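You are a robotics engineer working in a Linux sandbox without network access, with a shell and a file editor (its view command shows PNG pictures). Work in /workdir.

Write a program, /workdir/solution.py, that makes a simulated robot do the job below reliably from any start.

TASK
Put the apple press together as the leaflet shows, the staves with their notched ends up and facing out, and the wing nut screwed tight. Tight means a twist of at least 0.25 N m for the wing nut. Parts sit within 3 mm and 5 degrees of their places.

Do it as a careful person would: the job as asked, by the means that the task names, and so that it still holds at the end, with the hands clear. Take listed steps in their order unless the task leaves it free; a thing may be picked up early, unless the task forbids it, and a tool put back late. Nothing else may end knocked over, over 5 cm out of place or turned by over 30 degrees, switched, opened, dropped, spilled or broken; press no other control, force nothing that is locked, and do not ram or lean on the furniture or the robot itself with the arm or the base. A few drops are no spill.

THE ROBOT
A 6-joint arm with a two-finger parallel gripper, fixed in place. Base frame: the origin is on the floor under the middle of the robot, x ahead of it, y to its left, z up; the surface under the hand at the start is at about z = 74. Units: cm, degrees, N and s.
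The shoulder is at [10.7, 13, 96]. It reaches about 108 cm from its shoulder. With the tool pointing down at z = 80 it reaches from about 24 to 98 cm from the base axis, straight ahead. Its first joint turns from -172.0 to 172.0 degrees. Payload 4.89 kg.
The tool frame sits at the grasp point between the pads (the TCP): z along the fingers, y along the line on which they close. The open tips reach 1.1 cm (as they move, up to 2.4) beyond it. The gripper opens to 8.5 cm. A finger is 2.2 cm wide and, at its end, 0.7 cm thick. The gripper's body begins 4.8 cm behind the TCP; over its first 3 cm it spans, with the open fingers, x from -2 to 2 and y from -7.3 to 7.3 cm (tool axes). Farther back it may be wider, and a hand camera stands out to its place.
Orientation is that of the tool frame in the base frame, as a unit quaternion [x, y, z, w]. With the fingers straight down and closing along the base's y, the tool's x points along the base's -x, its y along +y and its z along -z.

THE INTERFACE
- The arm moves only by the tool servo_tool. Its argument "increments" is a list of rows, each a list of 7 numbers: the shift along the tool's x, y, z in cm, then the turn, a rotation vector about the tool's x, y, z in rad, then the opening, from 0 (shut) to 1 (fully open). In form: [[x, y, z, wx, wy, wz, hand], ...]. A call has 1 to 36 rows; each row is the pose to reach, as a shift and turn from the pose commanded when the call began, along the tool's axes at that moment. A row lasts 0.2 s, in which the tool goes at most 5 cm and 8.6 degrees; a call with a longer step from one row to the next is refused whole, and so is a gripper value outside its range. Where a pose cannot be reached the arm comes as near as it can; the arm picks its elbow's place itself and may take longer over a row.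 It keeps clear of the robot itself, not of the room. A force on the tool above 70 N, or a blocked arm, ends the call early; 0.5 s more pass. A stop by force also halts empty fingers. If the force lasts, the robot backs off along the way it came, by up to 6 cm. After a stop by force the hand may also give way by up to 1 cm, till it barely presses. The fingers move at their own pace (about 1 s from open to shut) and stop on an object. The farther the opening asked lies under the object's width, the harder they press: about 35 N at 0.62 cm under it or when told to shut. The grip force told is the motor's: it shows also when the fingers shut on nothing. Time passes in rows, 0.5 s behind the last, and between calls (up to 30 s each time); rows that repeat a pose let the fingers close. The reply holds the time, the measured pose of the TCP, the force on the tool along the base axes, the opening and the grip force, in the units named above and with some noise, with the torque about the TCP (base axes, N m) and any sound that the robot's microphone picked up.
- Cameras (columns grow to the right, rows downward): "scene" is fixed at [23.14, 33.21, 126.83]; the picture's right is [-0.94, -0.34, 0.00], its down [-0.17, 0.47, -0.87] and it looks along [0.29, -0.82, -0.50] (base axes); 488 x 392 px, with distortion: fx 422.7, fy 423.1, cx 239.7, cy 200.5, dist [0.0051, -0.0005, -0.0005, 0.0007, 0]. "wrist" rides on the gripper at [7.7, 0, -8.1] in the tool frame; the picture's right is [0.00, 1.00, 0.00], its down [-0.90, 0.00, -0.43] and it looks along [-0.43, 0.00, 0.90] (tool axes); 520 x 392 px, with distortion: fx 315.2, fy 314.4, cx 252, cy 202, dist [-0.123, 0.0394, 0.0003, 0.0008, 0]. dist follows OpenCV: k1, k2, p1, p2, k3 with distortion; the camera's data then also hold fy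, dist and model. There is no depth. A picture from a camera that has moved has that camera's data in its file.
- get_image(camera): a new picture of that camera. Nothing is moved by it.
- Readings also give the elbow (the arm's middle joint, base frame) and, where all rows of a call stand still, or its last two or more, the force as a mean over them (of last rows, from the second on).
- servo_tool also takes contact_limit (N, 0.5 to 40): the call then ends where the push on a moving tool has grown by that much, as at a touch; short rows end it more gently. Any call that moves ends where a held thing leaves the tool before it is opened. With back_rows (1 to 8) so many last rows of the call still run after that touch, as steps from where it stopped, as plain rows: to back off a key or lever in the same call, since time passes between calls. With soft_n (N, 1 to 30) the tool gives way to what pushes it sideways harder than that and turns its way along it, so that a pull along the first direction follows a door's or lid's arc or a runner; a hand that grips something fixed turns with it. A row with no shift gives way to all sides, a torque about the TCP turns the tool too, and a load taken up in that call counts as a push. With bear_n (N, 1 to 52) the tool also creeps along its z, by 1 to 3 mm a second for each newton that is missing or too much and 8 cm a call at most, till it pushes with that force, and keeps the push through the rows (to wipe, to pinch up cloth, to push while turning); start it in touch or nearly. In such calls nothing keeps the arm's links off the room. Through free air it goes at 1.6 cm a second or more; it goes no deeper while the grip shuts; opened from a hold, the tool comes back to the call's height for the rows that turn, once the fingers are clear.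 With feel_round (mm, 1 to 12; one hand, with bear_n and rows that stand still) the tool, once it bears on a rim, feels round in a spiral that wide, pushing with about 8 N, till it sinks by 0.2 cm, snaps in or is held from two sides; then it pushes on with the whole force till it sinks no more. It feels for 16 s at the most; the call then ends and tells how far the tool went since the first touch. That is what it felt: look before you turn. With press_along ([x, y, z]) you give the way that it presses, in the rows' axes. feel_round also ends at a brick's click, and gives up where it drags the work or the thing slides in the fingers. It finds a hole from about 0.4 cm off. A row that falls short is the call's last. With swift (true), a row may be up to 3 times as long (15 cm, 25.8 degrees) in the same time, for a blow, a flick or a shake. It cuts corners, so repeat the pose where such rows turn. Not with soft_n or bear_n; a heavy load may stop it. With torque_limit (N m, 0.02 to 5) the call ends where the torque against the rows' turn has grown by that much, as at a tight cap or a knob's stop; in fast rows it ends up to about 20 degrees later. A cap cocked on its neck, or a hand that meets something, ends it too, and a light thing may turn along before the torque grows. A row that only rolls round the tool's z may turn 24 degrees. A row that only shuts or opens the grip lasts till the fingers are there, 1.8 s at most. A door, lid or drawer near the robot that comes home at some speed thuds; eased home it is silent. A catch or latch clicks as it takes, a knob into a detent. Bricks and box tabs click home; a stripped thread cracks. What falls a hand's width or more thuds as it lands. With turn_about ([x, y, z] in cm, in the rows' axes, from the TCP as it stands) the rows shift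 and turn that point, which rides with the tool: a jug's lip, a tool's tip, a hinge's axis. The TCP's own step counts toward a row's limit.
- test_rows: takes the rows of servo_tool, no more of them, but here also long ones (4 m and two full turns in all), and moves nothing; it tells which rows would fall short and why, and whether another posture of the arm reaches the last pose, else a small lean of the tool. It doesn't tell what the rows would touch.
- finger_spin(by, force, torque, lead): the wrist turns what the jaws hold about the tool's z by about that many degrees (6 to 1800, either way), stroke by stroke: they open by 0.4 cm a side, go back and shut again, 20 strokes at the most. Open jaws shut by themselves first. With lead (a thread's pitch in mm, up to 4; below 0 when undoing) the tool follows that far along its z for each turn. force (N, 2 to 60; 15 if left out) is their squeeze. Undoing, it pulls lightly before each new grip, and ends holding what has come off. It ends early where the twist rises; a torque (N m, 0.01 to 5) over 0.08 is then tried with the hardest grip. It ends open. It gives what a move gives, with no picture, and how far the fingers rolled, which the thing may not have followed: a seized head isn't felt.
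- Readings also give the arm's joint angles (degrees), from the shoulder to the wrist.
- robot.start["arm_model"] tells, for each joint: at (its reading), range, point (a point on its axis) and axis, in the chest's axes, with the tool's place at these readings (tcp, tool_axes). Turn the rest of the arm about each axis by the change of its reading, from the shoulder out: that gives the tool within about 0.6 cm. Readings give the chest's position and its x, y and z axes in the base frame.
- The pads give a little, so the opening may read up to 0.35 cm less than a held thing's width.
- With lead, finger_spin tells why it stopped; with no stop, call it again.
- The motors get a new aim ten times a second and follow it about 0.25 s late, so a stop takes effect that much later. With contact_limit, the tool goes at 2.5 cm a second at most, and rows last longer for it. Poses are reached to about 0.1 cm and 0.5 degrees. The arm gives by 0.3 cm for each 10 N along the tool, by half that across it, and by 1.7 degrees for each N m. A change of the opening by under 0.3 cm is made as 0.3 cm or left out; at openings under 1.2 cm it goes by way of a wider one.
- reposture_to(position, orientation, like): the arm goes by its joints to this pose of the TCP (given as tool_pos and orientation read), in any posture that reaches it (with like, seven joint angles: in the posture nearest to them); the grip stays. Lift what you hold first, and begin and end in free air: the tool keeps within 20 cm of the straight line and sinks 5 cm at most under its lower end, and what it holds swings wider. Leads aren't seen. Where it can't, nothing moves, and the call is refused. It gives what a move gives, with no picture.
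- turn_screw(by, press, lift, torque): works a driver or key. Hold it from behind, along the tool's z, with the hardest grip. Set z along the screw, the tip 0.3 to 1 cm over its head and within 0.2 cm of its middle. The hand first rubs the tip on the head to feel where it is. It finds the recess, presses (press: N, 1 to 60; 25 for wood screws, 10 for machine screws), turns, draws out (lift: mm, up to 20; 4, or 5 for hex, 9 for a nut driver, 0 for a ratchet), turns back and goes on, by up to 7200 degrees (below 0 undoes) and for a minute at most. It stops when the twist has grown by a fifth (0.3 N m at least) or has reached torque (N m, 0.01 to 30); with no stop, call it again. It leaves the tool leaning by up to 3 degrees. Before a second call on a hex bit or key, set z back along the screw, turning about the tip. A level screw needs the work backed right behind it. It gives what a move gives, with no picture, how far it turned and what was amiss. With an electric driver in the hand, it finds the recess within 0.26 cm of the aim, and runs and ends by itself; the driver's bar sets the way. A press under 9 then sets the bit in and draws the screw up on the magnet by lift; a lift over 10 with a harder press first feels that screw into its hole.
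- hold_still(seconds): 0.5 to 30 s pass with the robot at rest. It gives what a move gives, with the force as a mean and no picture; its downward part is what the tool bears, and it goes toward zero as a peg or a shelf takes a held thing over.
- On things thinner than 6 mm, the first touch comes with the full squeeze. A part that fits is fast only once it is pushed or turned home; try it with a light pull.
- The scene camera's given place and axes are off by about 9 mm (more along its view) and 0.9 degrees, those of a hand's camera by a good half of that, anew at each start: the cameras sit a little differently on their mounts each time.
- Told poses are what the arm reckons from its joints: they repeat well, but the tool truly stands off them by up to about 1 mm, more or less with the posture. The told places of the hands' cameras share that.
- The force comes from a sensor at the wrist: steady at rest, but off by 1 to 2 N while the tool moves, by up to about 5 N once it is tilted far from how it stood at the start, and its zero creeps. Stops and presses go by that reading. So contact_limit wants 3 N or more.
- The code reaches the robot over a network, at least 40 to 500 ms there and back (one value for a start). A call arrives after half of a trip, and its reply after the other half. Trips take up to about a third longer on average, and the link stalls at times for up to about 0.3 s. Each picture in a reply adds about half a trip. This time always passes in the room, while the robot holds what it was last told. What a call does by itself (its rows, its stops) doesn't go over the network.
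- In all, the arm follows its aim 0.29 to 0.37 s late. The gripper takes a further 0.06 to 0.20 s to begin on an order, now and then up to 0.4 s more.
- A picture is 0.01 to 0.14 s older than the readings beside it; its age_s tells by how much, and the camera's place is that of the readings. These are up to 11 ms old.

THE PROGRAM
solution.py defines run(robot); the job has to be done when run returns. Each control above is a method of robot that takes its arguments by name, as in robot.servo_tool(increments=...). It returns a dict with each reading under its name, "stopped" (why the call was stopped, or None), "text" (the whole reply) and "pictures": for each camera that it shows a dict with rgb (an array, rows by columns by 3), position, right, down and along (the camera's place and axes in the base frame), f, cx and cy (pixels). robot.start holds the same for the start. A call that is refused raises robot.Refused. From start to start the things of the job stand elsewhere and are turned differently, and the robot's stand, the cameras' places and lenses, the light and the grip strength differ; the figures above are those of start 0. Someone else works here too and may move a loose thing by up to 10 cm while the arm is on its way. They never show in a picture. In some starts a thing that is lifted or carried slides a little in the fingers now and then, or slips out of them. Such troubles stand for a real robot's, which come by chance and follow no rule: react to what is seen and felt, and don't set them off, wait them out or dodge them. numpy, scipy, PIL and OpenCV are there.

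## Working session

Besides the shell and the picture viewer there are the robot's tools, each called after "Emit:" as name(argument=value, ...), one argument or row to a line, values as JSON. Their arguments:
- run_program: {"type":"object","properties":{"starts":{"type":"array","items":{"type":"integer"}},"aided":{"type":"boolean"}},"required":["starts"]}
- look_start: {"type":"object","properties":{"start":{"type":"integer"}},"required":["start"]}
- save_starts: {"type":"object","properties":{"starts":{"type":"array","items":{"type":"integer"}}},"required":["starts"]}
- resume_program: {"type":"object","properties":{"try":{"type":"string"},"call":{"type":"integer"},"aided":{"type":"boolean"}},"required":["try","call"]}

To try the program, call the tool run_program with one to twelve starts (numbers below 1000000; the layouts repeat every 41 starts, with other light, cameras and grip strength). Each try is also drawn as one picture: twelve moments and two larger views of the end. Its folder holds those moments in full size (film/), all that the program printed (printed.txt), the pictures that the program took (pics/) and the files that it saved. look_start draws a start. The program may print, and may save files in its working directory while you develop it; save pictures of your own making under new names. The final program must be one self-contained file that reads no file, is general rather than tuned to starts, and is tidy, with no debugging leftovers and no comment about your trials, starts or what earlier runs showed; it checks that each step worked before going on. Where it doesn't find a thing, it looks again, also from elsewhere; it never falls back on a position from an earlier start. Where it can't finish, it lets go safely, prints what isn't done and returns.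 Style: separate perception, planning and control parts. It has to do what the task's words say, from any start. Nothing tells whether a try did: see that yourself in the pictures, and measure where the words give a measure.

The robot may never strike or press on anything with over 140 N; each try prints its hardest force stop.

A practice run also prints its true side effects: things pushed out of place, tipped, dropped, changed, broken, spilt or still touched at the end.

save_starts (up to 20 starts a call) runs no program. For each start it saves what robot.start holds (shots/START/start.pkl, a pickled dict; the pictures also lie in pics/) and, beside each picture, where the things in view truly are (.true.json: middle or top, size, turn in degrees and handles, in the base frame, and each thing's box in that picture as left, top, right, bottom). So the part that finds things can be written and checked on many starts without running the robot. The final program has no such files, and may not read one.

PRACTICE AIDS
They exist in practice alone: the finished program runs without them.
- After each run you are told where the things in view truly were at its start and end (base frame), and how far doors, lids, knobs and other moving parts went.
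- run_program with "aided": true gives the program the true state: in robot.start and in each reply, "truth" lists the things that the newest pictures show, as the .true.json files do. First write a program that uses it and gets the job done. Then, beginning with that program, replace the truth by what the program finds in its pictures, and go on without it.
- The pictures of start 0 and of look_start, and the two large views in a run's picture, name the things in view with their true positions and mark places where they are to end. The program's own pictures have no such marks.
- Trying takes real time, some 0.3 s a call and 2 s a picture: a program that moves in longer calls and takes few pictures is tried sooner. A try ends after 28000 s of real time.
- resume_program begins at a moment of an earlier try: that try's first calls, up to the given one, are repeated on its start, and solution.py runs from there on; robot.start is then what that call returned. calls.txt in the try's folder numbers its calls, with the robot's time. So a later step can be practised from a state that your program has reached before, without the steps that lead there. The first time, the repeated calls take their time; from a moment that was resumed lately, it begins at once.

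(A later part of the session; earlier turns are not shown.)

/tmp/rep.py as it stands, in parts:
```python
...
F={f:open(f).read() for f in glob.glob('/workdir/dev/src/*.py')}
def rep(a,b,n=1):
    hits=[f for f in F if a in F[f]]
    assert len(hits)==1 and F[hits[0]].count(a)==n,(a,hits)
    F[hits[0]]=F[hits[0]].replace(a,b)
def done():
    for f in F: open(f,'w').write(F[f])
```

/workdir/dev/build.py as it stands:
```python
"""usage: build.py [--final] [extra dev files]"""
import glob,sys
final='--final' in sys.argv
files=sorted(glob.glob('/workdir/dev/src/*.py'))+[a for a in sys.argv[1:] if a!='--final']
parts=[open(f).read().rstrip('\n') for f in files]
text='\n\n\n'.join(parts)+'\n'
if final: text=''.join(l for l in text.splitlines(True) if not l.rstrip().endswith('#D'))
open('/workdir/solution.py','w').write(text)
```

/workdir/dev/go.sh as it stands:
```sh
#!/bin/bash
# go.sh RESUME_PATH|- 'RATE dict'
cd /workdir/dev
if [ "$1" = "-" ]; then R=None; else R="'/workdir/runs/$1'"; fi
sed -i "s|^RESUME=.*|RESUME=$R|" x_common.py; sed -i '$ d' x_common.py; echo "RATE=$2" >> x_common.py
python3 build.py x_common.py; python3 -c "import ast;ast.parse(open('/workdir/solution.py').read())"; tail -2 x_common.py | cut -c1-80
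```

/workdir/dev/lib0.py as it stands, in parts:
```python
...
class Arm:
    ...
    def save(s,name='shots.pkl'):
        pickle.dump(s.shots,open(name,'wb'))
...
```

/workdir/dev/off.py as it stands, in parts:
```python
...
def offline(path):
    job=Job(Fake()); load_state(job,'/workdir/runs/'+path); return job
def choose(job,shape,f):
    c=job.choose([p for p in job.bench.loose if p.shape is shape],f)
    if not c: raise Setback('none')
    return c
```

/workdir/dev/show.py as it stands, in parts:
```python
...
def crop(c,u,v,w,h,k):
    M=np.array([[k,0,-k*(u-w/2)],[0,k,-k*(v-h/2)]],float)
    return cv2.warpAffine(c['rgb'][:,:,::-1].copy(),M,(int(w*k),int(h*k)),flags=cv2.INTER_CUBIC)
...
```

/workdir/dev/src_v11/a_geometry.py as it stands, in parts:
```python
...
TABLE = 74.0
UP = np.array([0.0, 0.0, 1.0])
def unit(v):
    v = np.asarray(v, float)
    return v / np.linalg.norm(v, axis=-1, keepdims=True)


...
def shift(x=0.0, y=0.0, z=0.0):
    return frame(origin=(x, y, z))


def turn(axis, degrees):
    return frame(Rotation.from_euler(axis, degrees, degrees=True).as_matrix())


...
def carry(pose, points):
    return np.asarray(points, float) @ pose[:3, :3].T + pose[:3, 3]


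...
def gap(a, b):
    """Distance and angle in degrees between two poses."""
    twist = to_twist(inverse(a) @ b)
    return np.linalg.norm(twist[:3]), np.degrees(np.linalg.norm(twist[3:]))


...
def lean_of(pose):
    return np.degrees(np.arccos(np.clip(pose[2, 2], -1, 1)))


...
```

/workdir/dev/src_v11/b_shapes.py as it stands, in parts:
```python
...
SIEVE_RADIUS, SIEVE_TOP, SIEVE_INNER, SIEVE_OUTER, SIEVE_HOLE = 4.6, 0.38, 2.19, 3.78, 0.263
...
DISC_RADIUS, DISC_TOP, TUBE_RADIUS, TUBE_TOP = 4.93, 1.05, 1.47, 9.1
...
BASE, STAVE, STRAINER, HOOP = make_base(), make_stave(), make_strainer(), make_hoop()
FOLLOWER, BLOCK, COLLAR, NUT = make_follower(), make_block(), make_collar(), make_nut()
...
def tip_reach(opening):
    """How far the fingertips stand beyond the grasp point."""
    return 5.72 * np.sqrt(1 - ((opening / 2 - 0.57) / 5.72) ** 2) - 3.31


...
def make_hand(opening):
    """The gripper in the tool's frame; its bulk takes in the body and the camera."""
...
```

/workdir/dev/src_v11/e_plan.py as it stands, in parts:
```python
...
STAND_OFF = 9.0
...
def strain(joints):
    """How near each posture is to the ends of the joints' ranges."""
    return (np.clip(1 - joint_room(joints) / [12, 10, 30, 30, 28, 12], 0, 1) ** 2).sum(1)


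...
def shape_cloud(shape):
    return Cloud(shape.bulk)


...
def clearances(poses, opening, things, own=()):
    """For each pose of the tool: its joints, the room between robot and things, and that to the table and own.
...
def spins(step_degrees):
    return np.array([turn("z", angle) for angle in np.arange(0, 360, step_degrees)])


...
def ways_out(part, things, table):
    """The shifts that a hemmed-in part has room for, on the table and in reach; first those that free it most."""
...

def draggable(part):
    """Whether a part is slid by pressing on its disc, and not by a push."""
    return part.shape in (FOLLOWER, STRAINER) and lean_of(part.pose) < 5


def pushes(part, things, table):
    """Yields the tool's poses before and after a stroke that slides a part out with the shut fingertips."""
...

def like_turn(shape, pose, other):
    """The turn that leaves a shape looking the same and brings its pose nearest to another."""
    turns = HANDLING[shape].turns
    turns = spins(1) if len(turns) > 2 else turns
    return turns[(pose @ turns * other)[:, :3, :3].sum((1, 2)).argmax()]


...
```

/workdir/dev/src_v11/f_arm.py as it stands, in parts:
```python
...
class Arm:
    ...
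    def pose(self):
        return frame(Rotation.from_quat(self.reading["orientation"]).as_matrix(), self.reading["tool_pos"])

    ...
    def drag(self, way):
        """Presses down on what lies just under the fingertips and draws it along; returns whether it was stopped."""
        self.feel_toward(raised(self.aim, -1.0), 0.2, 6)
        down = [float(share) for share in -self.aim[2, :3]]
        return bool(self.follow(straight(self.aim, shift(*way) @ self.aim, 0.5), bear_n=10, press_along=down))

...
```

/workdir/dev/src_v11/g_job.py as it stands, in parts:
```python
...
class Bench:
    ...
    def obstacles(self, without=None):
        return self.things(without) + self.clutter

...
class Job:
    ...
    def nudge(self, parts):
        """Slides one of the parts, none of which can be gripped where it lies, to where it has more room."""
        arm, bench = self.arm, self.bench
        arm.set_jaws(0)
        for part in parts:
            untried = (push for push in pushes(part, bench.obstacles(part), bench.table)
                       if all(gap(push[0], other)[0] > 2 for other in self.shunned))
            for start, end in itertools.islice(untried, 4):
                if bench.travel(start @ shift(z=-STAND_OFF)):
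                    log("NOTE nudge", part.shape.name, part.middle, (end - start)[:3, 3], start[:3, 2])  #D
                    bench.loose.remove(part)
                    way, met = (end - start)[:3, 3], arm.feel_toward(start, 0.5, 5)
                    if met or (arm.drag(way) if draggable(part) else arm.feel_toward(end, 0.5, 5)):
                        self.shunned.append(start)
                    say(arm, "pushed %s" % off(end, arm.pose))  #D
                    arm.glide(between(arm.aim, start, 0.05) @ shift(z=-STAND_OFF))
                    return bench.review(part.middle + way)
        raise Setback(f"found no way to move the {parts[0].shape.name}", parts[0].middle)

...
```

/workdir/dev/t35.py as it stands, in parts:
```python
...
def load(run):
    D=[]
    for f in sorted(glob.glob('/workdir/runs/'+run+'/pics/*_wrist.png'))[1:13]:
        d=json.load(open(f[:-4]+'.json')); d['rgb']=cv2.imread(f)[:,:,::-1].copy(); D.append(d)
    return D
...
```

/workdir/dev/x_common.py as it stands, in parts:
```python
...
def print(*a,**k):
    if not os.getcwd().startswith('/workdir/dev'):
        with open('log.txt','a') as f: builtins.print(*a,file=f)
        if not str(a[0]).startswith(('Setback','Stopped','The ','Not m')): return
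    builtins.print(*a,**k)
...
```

```bash
cd /workdir/dev; python3 - <<'E'
exec(open('/tmp/rep.py').read())
f='/workdir/dev/src/e_plan.py'; s=F[f]
a,b=s.index('def draggable(part):'),s.index('def like_turn(')
F[f]=s[:a]+'''def touches(part, ways):
    """Yields points for the fingertips, strokes that slide a part one of some ways, and whether they drag or push it.

    Discs are dragged by pressing on their top, and so is a stave that lies flat, if it can't be pushed.
    """
    skin, middle = carry(part.pose, shape_cloud(part.shape).points).reshape(-1, 3) - part.middle, part.middle
    for berth, way in itertools.product((1.6, 0.9), ways):
        ahead = unit(way)
        if part.shape in (FOLLOWER, STRAINER) and lean_of(part.pose) < 5:
            radius, top = (DISC_RADIUS, DISC_TOP) if part.shape is FOLLOWER else (SIEVE_RADIUS, SIEVE_TOP)
            yield np.r_[middle[:2] + (radius - berth) * ahead[:2], TABLE + top + 0.3], way, True
        else:
            behind = berth - (skin @ ahead)[np.abs(skin @ np.cross(UP, ahead)) < 1.5].min()
            yield np.r_[middle[:2] - behind * ahead[:2], max(middle[2] - 0.8, TABLE + 0.3)], way + ahead, False
    if part.shape is STAVE and abs(part.pose[2, 0]) > 0.95:
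        for along, way in itertools.product((0, -3, 3), ways):
            yield middle + along * part.pose[:3, 2] + 1.1 * UP, way, True


def slides(part, things, table):
    """Yields the tool's poses before and after a stroke that slides a part out, and whether it drags the part."""
    leans = [(0, 0), *itertools.product((15, 30, 45, 58), range(0, 360, 15))]
    tools = np.concatenate([turn("z", toward) @ turn("x", 180 + lean) @ spins(30) for lean, toward in leans])
    tools = tools @ shift(z=-tip_reach(0))
    pads = np.concatenate([pad.corners for pad in make_hand(0).solids[:2]])
    tools[:, 2, 3] -= (tools[:, 2, :3] @ pads.T + tools[:, 2, 3:]).min(1)
    for point, stroke, drags in touches(part, ways_out(part, things, table)):
        starts = shift(*point) @ tools[drags | (tools[:, :3, 2] @ unit(stroke) > -0.2)]
        cost = 1 + starts[:, 2, 2]
        for share, back in [*itertools.product((0, 1), (0, 2, 4.5, STAND_OFF)), (0.25, 0), (0.5, 0), (0.75, 0)]:
            poses = shift(*share * stroke) @ starts @ shift(z=-back)
            joints, room, under = clearances(poses, 0, things, [part] * (share == 0))
            cost = cost + strain(joints) + np.clip(1 - room / 2, 0, 1) ** 2
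            free = (room > 0.2) & (under > 0.15)
            starts, cost = starts[free], cost[free]
        if len(starts):
            yield starts[cost.argmin()], shift(*stroke) @ starts[cost.argmin()], drags


'''+s[b:]
rep('''            untried = (push for push in pushes(part, bench.obstacles(part), bench.table)
                       if all(gap(push[0], other)[0] > 2 for other in self.shunned))
            for start, end in itertools.islice(untried, 4):
''','''            untried = (slide for slide in slides(part, bench.obstacles(part), bench.table)
                       if all(gap(slide[0], other)[0] > 2 for other in self.shunned))
            for start, end, drags in itertools.islice(untried, 4):
''')
rep("arm.drag(way) if draggable(part) else","arm.drag(way) if drags else")
done()
E
cat > t91.py <<'E'
from off import *
import time
job=offline('087_start12/state_267.pkl'); b=job.bench
part=[p for p in b.loose if p.shape is STAVE][0]; part.pose=pickle.load(open('/tmp/p12.pkl','rb'))
for k in range(5):
    t0=time.time(); c=job.choose([part],False)
    if c: print('grasp',c[1].cost); break
    r=next(slides(part,b.obstacles(part),b.table),None)
    if r is None: print('none'); break
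    s,e,d=r; way=(e-s)[:3,3]; print(s[:3,3],s[:3,2],way,d,'%.0fs'%(time.time()-t0))
    part.pose=shift(*(way if d else way-unit(way)))@part.pose
E
python3 t91.py
```

```text
[93.99 -8.72 78.22] [-0.   -0.5  -0.87] [ 0. 10.  0.] True 4s
stave [93.99  0.09 74.7 ] cost 11.2 False lean 22
grasp 11.22244622928197
```

```bash
cd /workdir/dev; ./go.sh 087_start12/state_267.pkl '{"until":10,"*":0}' | tail -1
```

```text
RATE={"until":10,"*":0}
```

Emit:
resume_program(
  try="087_start12",
  call=267,
  aided=true,
)

```text
start 12: the program ran to its end; ended at 787 s after 138 calls; force stops 0; side effects: none; picture: runs/088_start12/film.png
truly, at the start (base frame, cm): press base middle [79.6, -18.5, 84.0], turned -19.0 degrees; oak stave middle [74.5, 17.9, 79.5], turned 132.0 degrees; oak stave middle [68.9, 0.6, 79.5], turned -45.0 degrees; oak stave middle [57.1, -12.9, 79.5], turned 0.0 degrees; oak stave middle [93.5, 11.0, 79.5], turned 18.0 degrees; oak stave middle [58.3, 18.3, 79.5], turned 118.0 degrees; oak stave middle [83.0, 20.9, 79.5], turned 15.0 degrees; oak stave middle [73.4, 5.8, 79.5], turned -146.0 degrees; oak stave middle [56.6, 8.6, 79.5], turned -9.0 degrees; steel strainer middle [59.8, -24.9, 75.2], turned -86.0 degrees; iron hoop middle [68.1, -55.6, 74.9], turned -33.0 degrees; beech follower middle [100.8, -50.9, 78.6], turned -148.0 degrees; pressing block middle [59.0, -5.9, 75.2], turned 9.0 degrees; brass collar middle [66.9, 8.3, 74.6], turned 5.0 degrees; wing nut middle [71.5, 28.8, 75.2], turned -52.0 degrees; stave holder middle [81.0, 7.0, 75.3], turned -90.0 degrees
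truly, at the end (base frame, cm): press base middle [79.6, -18.5, 84.0], turned -19.0 degrees; oak stave middle [77.4, -12.0, 82.5], turned -154.0 degrees; oak stave middle [85.8, -19.5, 82.5], turned 71.0 degrees; oak stave middle [82.0, -11.7, 82.5], turned 161.0 degrees; oak stave middle [74.5, -20.1, 82.5], turned -64.0 degrees; oak stave middle [85.5, -14.8, 82.5], turned 116.0 degrees; oak stave middle [78.0, -23.2, 82.5], turned -19.0 degrees; oak stave middle [82.7, -22.9, 82.5], turned 26.0 degrees; oak stave middle [74.3, -15.4, 82.5], turned -110.0 degrees; steel strainer middle [80.0, -17.5, 78.2], turned -169.0 degrees; iron hoop middle [80.0, -17.5, 86.5], turned -19.0 degrees; beech follower middle [100.8, -50.9, 78.6], turned -148.0 degrees; pressing block middle [59.0, -5.9, 75.2], turned 9.0 degrees; brass collar middle [66.9, 8.3, 74.6], turned 5.0 degrees; wing nut middle [71.5, 28.8, 75.2], turned -52.0 degrees
Not mounted: follower, block, collar, wing nut.
```

```bash
cd /workdir/dev; grep -v support ../runs/088_start12/log.txt | cut -c1-170 | head -32; cp -r src src_v12; python3 build.py --final; cp ../solution.py final_6.py; cd ..; awk 'length>120' solution.py | wc -l; grep -n "#D\|log(\|keep(\|overlay(\|say(\|sabotage\|RATE\|open(\|truth" solution.py | head; python3 - <<'E'
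import ast,re,builtins
src=open('/workdir/solution.py').read(); t=ast.parse(src)
names=[n.name for n in ast.walk(t) if isinstance(n,(ast.FunctionDef,ast.ClassDef))]+[x.id for n in t.body if isinstance(n,ast.Assign) for tg in n.targets for x in ast.walk(tg) if isinstance(x,ast.Name)]
print('unused',[n for n in set(names) if len(re.findall(r'\b'+n+r'\b',src))<2 and not n.startswith('__')])
g={}; exec(src,g)
import symtable
def walk(s):
    for y in s.get_symbols():
        if y.is_global() and y.is_referenced() and y.get_name() not in g and not hasattr(builtins,y.get_name()): print('undefined',y.get_name(),s.get_name())
    for c in s.get_children(): walk(c)
walk(symtable.symtable(src,'s','exec')); print(len(src.splitlines()),'lines')
E
```

```text
resumed /workdir/runs/087_start12/state_267.pkl
STATE 267 t 483.4
NOTE cut off stave
NOTE nudge stave [ 94.5  -13.75  74.7 ] [0. 6. 0.] [ 0.07  0.25 -0.97]
   pushed [ 0.05  0.03 -0.02 -0.19 -0.05  0.17] t 500.4  [0.0, 0.2, -0.7] 0.0 
  hunt stave 1.21 [93.91 -9.89 74.7 ] down [-1.  0. -0.]  0.92 0.92 0.07
  hunt stave 1.13 [93.92 -9.89 74.7 ] down [-1. -0. -0.]  0.84 0.95 0.07
  found stave off 0.08
NOTE cut off stave
NOTE nudge stave [93.92 -9.89 74.7 ] [ 0. 10.  0.] [-0.   -0.5  -0.87]
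   pushed [ 0.05  0.05 -0.75 -0.13  0.19 -0.17] t 596.7  [-1.7, -1.6, 13.6] 0.0 
  hunt stave 1.20 [93.82  0.54 74.7 ] down [-1. -0. -0.]  0.91 0.95 0.07
  hunt stave 1.16 [93.85  0.54 74.7 ] down [-1.  0. -0.]  0.87 0.97 0.07
  found stave off 0.16
stave [93.85  0.54 74.7 ] cost 14.1 False lean 0
  confirm 1.00 [ 0.01 -0.   -0.   -0.    0.   -0.06]
  confirm 1.00 [ 0.01 -0.   -0.    0.    0.   -0.08]
   shut t 683.8  [0.1, 0.9, 0.6] 3.81 
  held 0.88 0.40 0.75 [0. 0. 0. 0. 0. 0.]
   down [-0.07  0.02 -0.06 -0.    0.14  0.09] t 697.2 STOP [1.0, 0.7, -3.6] 3.81 
stave [ 67.  -36.   79.5] cost 3.4 True lean 24
  confirm 0.95 [ 0.14  0.11 -0.    0.   -0.   -0.21]
  confirm 0.93 [-0.02  0.03 -0.   -0.    0.    0.78]
   shut t 715.6  [1.1, 1.0, -0.5] 0.99 
  held 0.73 0.43 0.57 [ 0. -0.  0. -0.  0.  0.]
  base [-0.07 -0.02  0.47]
  base [-0.07  0.01  0.54]
   down [-0.03  0.01  0.85  0.02  0.17  0.02] t 734.0  [0.2, 0.3, 1.1] 0.99 
   down [-0.04  0.01 -0.08  0.02  0.17  0.02] t 736.2 STOP [-0.1, 0.1, 0.8] 0.99 
   seat 0 short -0.08 err [-0.01 -0.04]
STATE 378 t 739.3
hoop [ 68.02 -55.59  74.86] cost 1.8 True lean 12
0
468:    logarithm, found = np.log(image + 0.1), 0
490:        tint = np.log(pixels / pixels[:, 1:2])
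unused []
undefined back top
undefined grasp top
2475 lines
```

Emit:
run_program(
  starts=[500008,500009,500010,500011,500012,500013,500014,500015],
)

```text
start 500008: the program ran to its end; ended at 783 s after 423 calls; force stops 0; side effects: none; picture: runs/089_start500008/film.png
truly, at the start (base frame, cm): press base middle [44.7, -62.6, 84.0], turned -53.0 degrees; oak stave middle [74.0, -26.0, 79.5], turned -108.0 degrees; oak stave middle [50.7, -36.7, 79.5], turned -162.0 degrees; oak stave middle [82.0, -44.0, 79.5], turned -110.0 degrees; oak stave middle [26.3, -58.0, 79.5], turned 20.0 degrees; oak stave middle [61.6, -30.4, 79.5], turned 163.0 degrees; oak stave middle [48.7, -44.3, 79.5], turned -145.0 degrees; oak stave middle [78.0, -52.9, 79.5], turned 50.0 degrees; oak stave middle [53.2, -27.1, 79.5], turned 130.0 degrees; steel strainer middle [36.8, -83.6, 75.2], turned 8.0 degrees; iron hoop middle [14.6, -70.7, 74.9], turned 125.0 degrees; beech follower middle [23.1, -90.9, 78.6], turned 67.0 degrees; pressing block middle [39.3, -44.6, 75.2], turned -138.0 degrees; brass collar middle [38.6, -35.3, 74.6], turned 108.0 degrees; wing nut middle [62.7, -20.7, 75.2], turned 28.0 degrees
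truly, at the end (base frame, cm): press base middle [44.7, -62.6, 84.0], turned -53.0 degrees; oak stave middle [46.4, -55.9, 82.5], turned 173.0 degrees; oak stave middle [44.8, -67.9, 82.5], turned -8.0 degrees; oak stave middle [49.3, -66.7, 82.5], turned 37.0 degrees; oak stave middle [39.6, -61.1, 82.5], turned -98.0 degrees; oak stave middle [51.7, -62.7, 82.5], turned 83.0 degrees; oak stave middle [50.5, -58.2, 82.5], turned 128.0 degrees; oak stave middle [40.8, -65.6, 82.5], turned -52.0 degrees; oak stave middle [41.9, -57.1, 82.5], turned -142.0 degrees; iron hoop middle [45.6, -61.9, 86.5], turned -52.0 degrees; beech follower middle [45.7, -61.8, 84.0], turned 65.0 degrees; pressing block middle [45.7, -62.0, 89.8], turned 127.0 degrees; brass collar middle [45.7, -61.9, 91.6], turned 56.0 degrees; wing nut middle [45.6, -61.9, 93.9], turned 160.0 degrees
The press is put together; its wing nut is tight at 0.53 N m.

start 500009: the program ran to its end; ended at 948 s after 454 calls; force stops 0; side effects: none; picture: runs/089_start500009/film.png
truly, at the start (base frame, cm): press base middle [42.2, 61.5, 84.0], turned -4.0 degrees; oak stave middle [16.7, 44.2, 79.5], turned -16.0 degrees; oak stave middle [26.1, 54.4, 79.5], turned 170.0 degrees; oak stave middle [1.6, 75.3, 79.5], turned -91.0 degrees; oak stave middle [21.4, 41.0, 79.5], turned 84.0 degrees; oak stave middle [35.4, 45.3, 79.5], turned 46.0 degrees; oak stave middle [18.5, 75.2, 79.5], turned -59.0 degrees; oak stave middle [14.7, 49.8, 79.5], turned -70.0 degrees; oak stave middle [4.3, 48.6, 79.5], turned 67.0 degrees; steel strainer middle [65.0, 73.3, 75.2], turned -29.0 degrees; iron hoop middle [68.1, 45.7, 74.9], turned 126.0 degrees; beech follower middle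 [80.6, 69.2, 78.6], turned -175.0 degrees; pressing block middle [47.5, 77.5, 75.2], turned 175.0 degrees; brass collar middle [41.7, 44.3, 74.6], turned -143.0 degrees; wing nut middle [-5.9, 59.0, 75.2], turned 134.0 degrees
truly, at the end (base frame, cm): press base middle [42.2, 61.5, 84.0], turned -4.0 degrees; oak stave middle [37.7, 58.7, 82.5], turned -49.0 degrees; oak stave middle [46.9, 66.6, 82.5], turned 130.0 degrees; oak stave middle [41.8, 56.6, 82.5], turned -4.0 degrees; oak stave middle [38.3, 67.3, 82.5], turned -139.0 degrees; oak stave middle [48.3, 62.2, 82.5], turned 86.0 degrees; oak stave middle [36.2, 63.1, 82.5], turned -94.0 degrees; oak stave middle [42.7, 68.7, 82.5], turned 175.0 degrees; oak stave middle [46.2, 58.1, 82.5], turned 41.0 degrees; steel strainer middle [42.3, 62.7, 78.2], turned -154.0 degrees; iron hoop middle [42.3, 62.6, 86.5], turned 176.0 degrees; beech follower middle [42.3, 62.6, 84.0], turned -107.0 degrees; pressing block middle [42.4, 62.6, 89.8], turned -4.0 degrees; brass collar middle [42.3, 62.6, 91.6], turned 56.0 degrees; wing nut middle [42.3, 62.7, 93.9], turned -82.0 degrees
Setback: the stave stands otherwise than was thought
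Setback: the stave stands otherwise than was thought
The press is put together; its wing nut is tight at 0.62 N m.

start 500010: the program ran to its end; ended at 1277 s after 640 calls; force stops 0; side effects: none; picture: runs/089_start500010/film.png
truly, at the start (base frame, cm): press base middle [64.9, 1.9, 84.0], turned -46.0 degrees; oak stave middle [56.9, 11.4, 79.5], turned 55.0 degrees; oak stave middle [64.5, 22.3, 79.5], turned 56.0 degrees; oak stave middle [40.5, 9.8, 79.5], turned -15.0 degrees; oak stave middle [31.6, 19.1, 79.5], turned 100.0 degrees; oak stave middle [34.7, 12.4, 79.5], turned 6.0 degrees; oak stave middle [31.3, 38.3, 79.5], turned 100.0 degrees; oak stave middle [21.7, 15.4, 79.5], turned -37.0 degrees; oak stave middle [35.8, 32.5, 79.5], turned -69.0 degrees; steel strainer middle [84.2, -1.5, 75.2], turned -46.0 degrees; iron hoop middle [79.1, -28.1, 74.9], turned -56.0 degrees; beech follower middle [94.4, -18.5, 78.6], turned -40.0 degrees; pressing block middle [50.5, -10.4, 75.2], turned 57.0 degrees; brass collar middle [47.1, 7.6, 74.6], turned 95.0 degrees; wing nut middle [58.2, 29.3, 75.2], turned 57.0 degrees; stave holder middle [48.8, 23.3, 75.3], turned -45.0 degrees
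truly, at the end (base frame, cm): press base middle [64.9, 1.9, 84.0], turned -46.0 degrees; oak stave middle [65.8, 8.8, 82.5], turned 179.0 degrees; oak stave middle [65.6, -3.4, 82.5], turned -1.0 degrees; oak stave middle [61.4, -1.6, 82.5], turned -45.0 degrees; oak stave middle [70.0, -1.7, 82.5], turned 45.0 degrees; oak stave middle [71.8, 2.6, 82.5], turned 89.0 degrees; oak stave middle [59.7, 2.7, 82.5], turned -91.0 degrees; oak stave middle [61.5, 7.0, 82.5], turned -135.0 degrees; oak stave middle [70.1, 6.9, 82.5], turned 134.0 degrees; iron hoop middle [65.8, 2.7, 86.5], turned -46.0 degrees; beech follower middle [65.8, 2.8, 84.0], turned -135.0 degrees; pressing block middle [65.7, 2.7, 89.8], turned -46.0 degrees; brass collar middle [65.7, 2.7, 91.6], turned 158.0 degrees; wing nut middle [65.7, 2.7, 93.9], turned 40.0 degrees
Setback: the follower slipped out of the fingers
Setback: the wing nut slipped out of the fingers
Setback: the wing nut slipped out of the fingers
The press is put together; its wing nut is tight at 0.47 N m.

start 500011: the program ran to its end; ended at 905 s after 483 calls; force stops 0; side effects: none; picture: runs/089_start500011/film.png
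truly, at the start (base frame, cm): press base middle [46.2, 46.2, 84.0], turned -45.0 degrees; oak stave middle [26.2, 57.2, 79.5], turned -78.0 degrees; oak stave middle [40.7, 73.9, 79.5], turned 117.0 degrees; oak stave middle [20.1, 82.2, 79.5], turned 82.0 degrees; oak stave middle [21.7, 65.1, 79.5], turned 143.0 degrees; oak stave middle [46.0, 63.4, 79.5], turned -162.0 degrees; oak stave middle [34.1, 76.8, 79.5], turned -24.0 degrees; oak stave middle [62.2, 53.2, 79.5], turned -40.0 degrees; oak stave middle [15.6, 57.2, 79.5], turned -140.0 degrees; steel strainer middle [66.9, 42.3, 75.2], turned 47.0 degrees; iron hoop middle [63.7, 18.2, 74.9], turned -22.0 degrees; beech follower middle [78.2, 33.7, 78.6], turned -166.0 degrees; pressing block middle [32.3, 51.3, 75.2], turned -134.0 degrees; brass collar middle [22.2, 50.8, 74.6], turned -122.0 degrees; wing nut middle [7.1, 59.4, 75.2], turned -109.0 degrees; stave holder middle [31.1, 69.3, 75.3], turned -45.0 degrees
truly, at the end (base frame, cm): press base middle [46.2, 46.2, 84.0], turned -45.0 degrees; oak stave middle [51.3, 42.7, 82.5], turned 45.0 degrees; oak stave middle [51.3, 51.3, 82.5], turned 135.0 degrees; oak stave middle [40.9, 47.0, 82.5], turned -90.0 degrees; oak stave middle [42.7, 42.7, 82.5], turned -45.0 degrees; oak stave middle [53.1, 47.0, 82.5], turned 90.0 degrees; oak stave middle [42.7, 51.3, 82.5], turned -135.0 degrees; oak stave middle [47.0, 53.1, 82.5], turned -180.0 degrees; oak stave middle [47.0, 40.9, 82.5], turned 0.0 degrees; iron hoop middle [47.0, 47.1, 86.5], turned 135.0 degrees; beech follower middle [47.1, 47.1, 84.0], turned -54.0 degrees; pressing block middle [47.1, 47.0, 89.8], turned -45.0 degrees; brass collar middle [47.0, 47.0, 91.6], turned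 -150.0 degrees; wing nut middle [47.0, 47.0, 93.9], turned -88.0 degrees
Setback: the strainer is not where it was
The press is put together; its wing nut is tight at 0.45 N m.

start 500012: the program ran to its end; ended at 1073 s after 475 calls; force stops 0; side effects: none; picture: runs/089_start500012/film.png
truly, at the start (base frame, cm): press base middle [60.0, -28.6, 84.0], turned -97.0 degrees; oak stave middle [79.4, 2.6, 79.5], turned 64.0 degrees; oak stave middle [47.1, 4.2, 79.5], turned 27.0 degrees; oak stave middle [58.9, 13.1, 79.5], turned -148.0 degrees; oak stave middle [74.5, -6.8, 79.5], turned 69.0 degrees; oak stave middle [70.3, 14.5, 79.5], turned 20.0 degrees; oak stave middle [76.1, -19.1, 79.5], turned -19.0 degrees; oak stave middle [53.9, 3.0, 79.5], turned 30.0 degrees; oak stave middle [43.7, -19.3, 79.5], turned 164.0 degrees; steel strainer middle [67.0, -51.1, 75.2], turned -75.0 degrees; iron hoop middle [47.3, -54.4, 74.9], turned 27.0 degrees; beech follower middle [69.3, -68.8, 78.6], turned -158.0 degrees; pressing block middle [41.9, -27.0, 75.2], turned 171.0 degrees; brass collar middle [52.3, -7.3, 74.6], turned 117.0 degrees; wing nut middle [82.0, -5.2, 75.2], turned 179.0 degrees
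truly, at the end (base frame, cm): press base middle [60.0, -28.6, 84.0], turned -97.0 degrees; oak stave middle [65.9, -25.0, 82.5], turned 128.0 degrees; oak stave middle [55.1, -27.9, 82.5], turned -97.0 degrees; oak stave middle [61.9, -22.7, 82.5], turned 173.0 degrees; oak stave middle [64.8, -33.5, 82.5], turned 37.0 degrees; oak stave middle [60.3, -34.7, 82.5], turned -8.0 degrees; oak stave middle [56.3, -32.4, 82.5], turned -53.0 degrees; oak stave middle [57.4, -23.9, 82.5], turned -142.0 degrees; oak stave middle [67.1, -29.5, 82.5], turned 82.0 degrees; steel strainer middle [61.1, -28.8, 78.2], turned 127.0 degrees; iron hoop middle [61.1, -28.8, 86.5], turned -97.0 degrees; beech follower middle [61.0, -28.7, 84.0], turned -95.0 degrees; pressing block middle [61.0, -28.7, 89.8], turned -98.0 degrees; brass collar middle [61.1, -28.7, 91.6], turned -97.0 degrees; wing nut middle [61.1, -28.7, 93.9], turned -172.0 degrees
The press is put together; its wing nut is tight at 0.52 N m.

start 500013: the program ran to its end; ended at 917 s after 456 calls; force stops 0; side effects: none; picture: runs/089_start500013/film.png
truly, at the start (base frame, cm): press base middle [69.0, -36.0, 84.0], turned 94.0 degrees; oak stave middle [49.1, 10.4, 79.5], turned -168.0 degrees; oak stave middle [58.2, 6.2, 79.5], turned -168.0 degrees; oak stave middle [39.5, -33.1, 79.5], turned 106.0 degrees; oak stave middle [54.1, -32.4, 79.5], turned 41.0 degrees; oak stave middle [79.0, -12.1, 79.5], turned 95.0 degrees; oak stave middle [57.4, -8.6, 79.5], turned -111.0 degrees; oak stave middle [49.1, -9.3, 79.5], turned -179.0 degrees; oak stave middle [43.5, -4.5, 79.5], turned 92.0 degrees; steel strainer middle [69.1, -55.0, 75.2], turned -73.0 degrees;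 iron hoop middle [48.2, -69.4, 74.9], turned 101.0 degrees; beech follower middle [77.2, -69.9, 78.6], turned -7.0 degrees; pressing block middle [50.4, -50.6, 75.2], turned 104.0 degrees; brass collar middle [48.5, 0.3, 74.6], turned -28.0 degrees; wing nut middle [76.7, -1.7, 75.2], turned 78.0 degrees
truly, at the end (base frame, cm): press base middle [69.0, -36.0, 84.0], turned 94.0 degrees; oak stave middle [73.9, -35.7, 82.5], turned 94.0 degrees; oak stave middle [68.3, -42.2, 82.5], turned 4.0 degrees; oak stave middle [61.8, -36.5, 82.5], turned -86.0 degrees; oak stave middle [72.4, -40.1, 82.5], turned 49.0 degrees; oak stave middle [63.9, -40.7, 82.5], turned -41.0 degrees; oak stave middle [71.9, -31.5, 82.5], turned 139.0 degrees; oak stave middle [67.5, -30.1, 82.5], turned -176.0 degrees; oak stave middle [63.3, -32.1, 82.5], turned -132.0 degrees; iron hoop middle [67.9, -36.2, 86.5], turned -86.0 degrees; beech follower middle [67.8, -36.1, 84.0], turned 23.0 degrees; pressing block middle [67.8, -36.2, 89.8], turned -86.0 degrees; brass collar middle [67.8, -36.1, 91.6], turned 65.0 degrees; wing nut middle [67.9, -36.1, 93.9], turned -172.0 degrees
The press is put together; its wing nut is tight at 0.44 N m.

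start 500014: the program ran to its end; ended at 959 s after 484 calls; force stops 0; side effects: none; picture: runs/089_start500014/film.png
truly, at the start (base frame, cm): press base middle [55.3, -30.0, 84.0], turned -90.0 degrees; oak stave middle [46.0, 5.6, 79.5], turned -30.0 degrees; oak stave middle [81.1, -7.7, 79.5], turned -48.0 degrees; oak stave middle [71.2, -23.8, 79.5], turned -22.0 degrees; oak stave middle [56.4, 13.0, 79.5], turned -24.0 degrees; oak stave middle [39.6, 1.9, 79.5], turned -79.0 degrees; oak stave middle [77.6, 2.6, 79.5], turned -51.0 degrees; oak stave middle [70.6, -17.7, 79.5], turned -118.0 degrees; oak stave middle [57.0, -17.2, 79.5], turned 35.0 degrees; steel strainer middle [61.5, -47.7, 75.2], turned 79.0 degrees; iron hoop middle [41.2, -55.1, 74.9], turned 85.0 degrees; beech follower middle [66.0, -68.4, 78.6], turned 10.0 degrees; pressing block middle [39.8, -17.9, 75.2], turned -105.0 degrees; brass collar middle [49.0, -4.1, 74.6], turned -96.0 degrees; wing nut middle [48.3, -13.2, 75.2], turned 15.0 degrees; stave holder middle [61.0, -3.0, 75.3], turned -90.0 degrees
truly, at the end (base frame, cm): press base middle [55.3, -30.0, 84.0], turned -90.0 degrees; oak stave middle [56.5, -23.9, 82.5], turned 180.0 degrees; oak stave middle [52.2, -25.7, 82.5], turned -135.0 degrees; oak stave middle [50.4, -30.0, 82.5], turned -90.0 degrees; oak stave middle [62.6, -30.0, 82.5], turned 90.0 degrees; oak stave middle [60.8, -25.7, 82.5], turned 135.0 degrees; oak stave middle [52.2, -34.3, 82.5], turned -45.0 degrees; oak stave middle [56.5, -36.1, 82.5], turned 0.0 degrees; oak stave middle [60.8, -34.3, 82.5], turned 45.0 degrees; iron hoop middle [56.4, -30.0, 86.5], turned 90.0 degrees; beech follower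 middle [56.5, -30.0, 84.0], turned 145.0 degrees; pressing block middle [56.4, -30.1, 89.8], turned 90.0 degrees; brass collar middle [56.5, -30.1, 91.6], turned -179.0 degrees; wing nut middle [56.5, -30.0, 93.9], turned -179.0 degrees
The press is put together; its wing nut is tight at 0.56 N m.

start 500015: the program ran to its end; ended at 889 s after 456 calls; force stops 0; side effects: none; picture: runs/089_start500015/film.png
truly, at the start (base frame, cm): press base middle [67.5, 10.2, 84.0], turned -49.0 degrees; oak stave middle [39.8, 16.2, 79.5], turned -56.0 degrees; oak stave middle [47.5, 26.7, 79.5], turned 26.0 degrees; oak stave middle [30.3, 27.7, 79.5], turned 66.0 degrees; oak stave middle [78.3, 27.5, 79.5], turned 152.0 degrees; oak stave middle [53.2, 18.8, 79.5], turned 81.0 degrees; oak stave middle [69.3, 31.1, 79.5], turned 50.0 degrees; oak stave middle [35.1, 24.5, 79.5], turned -118.0 degrees; oak stave middle [86.5, 16.7, 79.5], turned -99.0 degrees; steel strainer middle [90.0, 5.5, 75.2], turned 9.0 degrees; iron hoop middle [82.6, -19.0, 74.9], turned -42.0 degrees; beech follower middle [99.4, -6.3, 78.6], turned -40.0 degrees; pressing block middle [46.4, 11.3, 75.2], turned 57.0 degrees; brass collar middle [43.3, 22.8, 74.6], turned 145.0 degrees; wing nut middle [40.3, 31.4, 75.2], turned 117.0 degrees; stave holder middle [52.3, 33.9, 75.3], turned -45.0 degrees
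truly, at the end (base frame, cm): press base middle [67.5, 10.2, 84.0], turned -49.0 degrees; oak stave middle [67.9, 4.8, 82.5], turned -4.0 degrees; oak stave middle [74.4, 10.4, 82.5], turned 86.0 degrees; oak stave middle [64.4, 15.5, 82.5], turned -139.0 degrees; oak stave middle [62.3, 11.4, 82.5], turned -95.0 degrees; oak stave middle [73.0, 14.8, 82.5], turned 130.0 degrees; oak stave middle [72.3, 6.3, 82.5], turned 41.0 degrees; oak stave middle [63.8, 6.9, 82.5], turned -49.0 degrees; iron hoop middle [68.3, 10.9, 86.5], turned 131.0 degrees; beech follower middle [68.3, 10.9, 84.0], turned 12.0 degrees; pressing block middle [68.4, 10.9, 89.8], turned -49.0 degrees; brass collar middle [68.4, 10.9, 91.6], turned -24.0 degrees; wing nut middle [68.4, 10.9, 93.9], turned -170.0 degrees
The press is put together; its wing nut is tight at 0.43 N m.
```

View /workdir/runs/089_start500015/film.png

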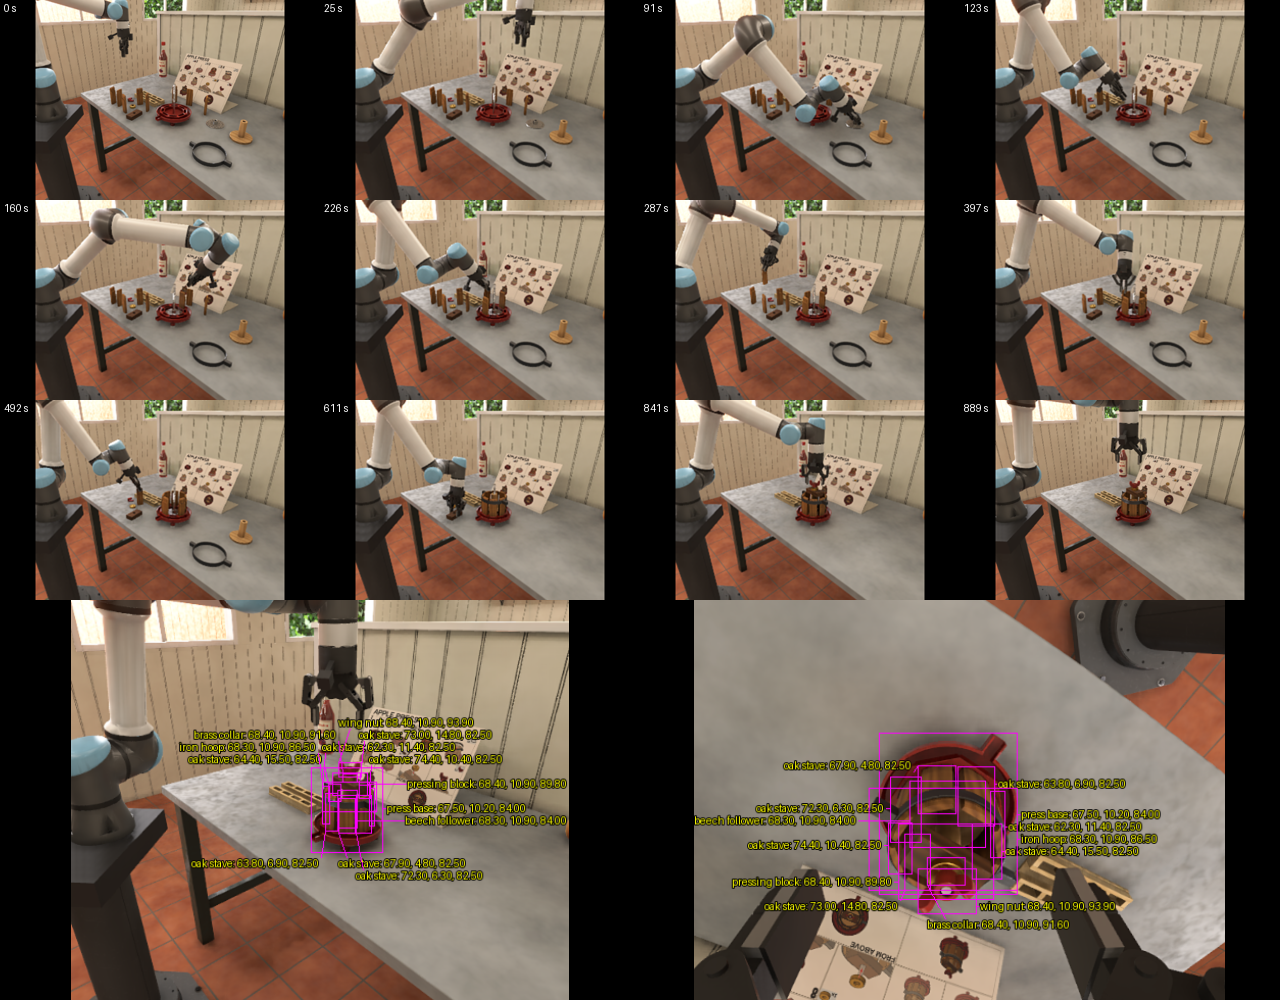

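```bash
cd /workdir; head -30 dev/judge.py; ls runs/089_start500015 runs/089_start500015/film; ls runs/089_start500015/pics | tail -6
```

```text
"""judge.py NNN: true end state from the run folder, if told"""
import sys,glob,os
for d in sorted(glob.glob('/workdir/runs/%s_start*'%sys.argv[1])): print(d,[f for f in os.listdir(d) if not f.endswith(('.pkl','.jpg'))])
runs/089_start500015:
calls.txt
film
film.png
pics
printed.txt
solution.py

runs/089_start500015/film:
00_0s.png
01_25s.png
02_91s.png
03_123s.png
04_160s.png
05_226s.png
06_287s.png
07_397s.png
08_492s.png
09_611s.png
10_841s.png
11_889s.png
438_wrist.json
438_wrist.png
500_wrist.json
500_wrist.png
505_wrist.json
505_wrist.png
```

```bash
cd /workdir; cmp solution.py dev/final_6.py && echo same; wc -l solution.py; ls runs/089_start500015/pics | tail -20
```

```text
same
2475 solution.py
401_wrist.json
401_wrist.png
403_wrist.json
403_wrist.png
411_wrist.json
411_wrist.png
420_wrist.json
420_wrist.png
424_wrist.json
424_wrist.png
428_wrist.json
428_wrist.png
430_wrist.json
430_wrist.png
438_wrist.json
438_wrist.png
500_wrist.json
500_wrist.png
505_wrist.json
505_wrist.png
```

View /workdir/runs/089_start500015/pics/505_wrist.png

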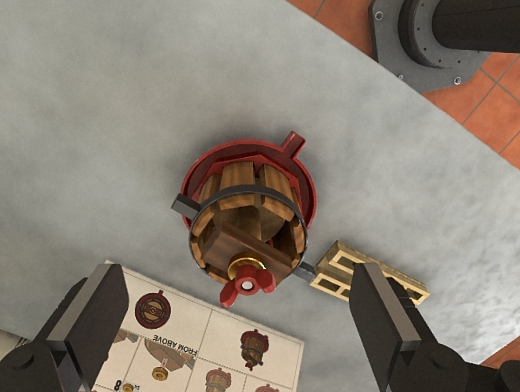

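View /workdir/runs/089_start500015/pics/500_wrist.png

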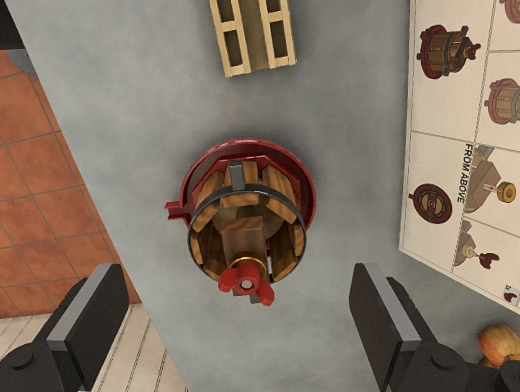

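```bash
cd /workdir; python3 -c "
from PIL import Image
a=Image.open('runs/089_start500015/pics/505_wrist.png').crop((160,120,340,320)).resize((720,800),Image.LANCZOS)
b=Image.open('runs/089_start500015/pics/500_wrist.png').crop((160,120,340,320)).resize((720,800),Image.LANCZOS)
c=Image.new('RGB',(1440,800)); c.paste(a,(0,0)); c.paste(b,(720,0)); c.save('/tmp/zoom15.png')"; cat runs/089_start500015/printed.txt | head -40
```

```text
The press is put together; its wing nut is tight at 0.43 N m.
```

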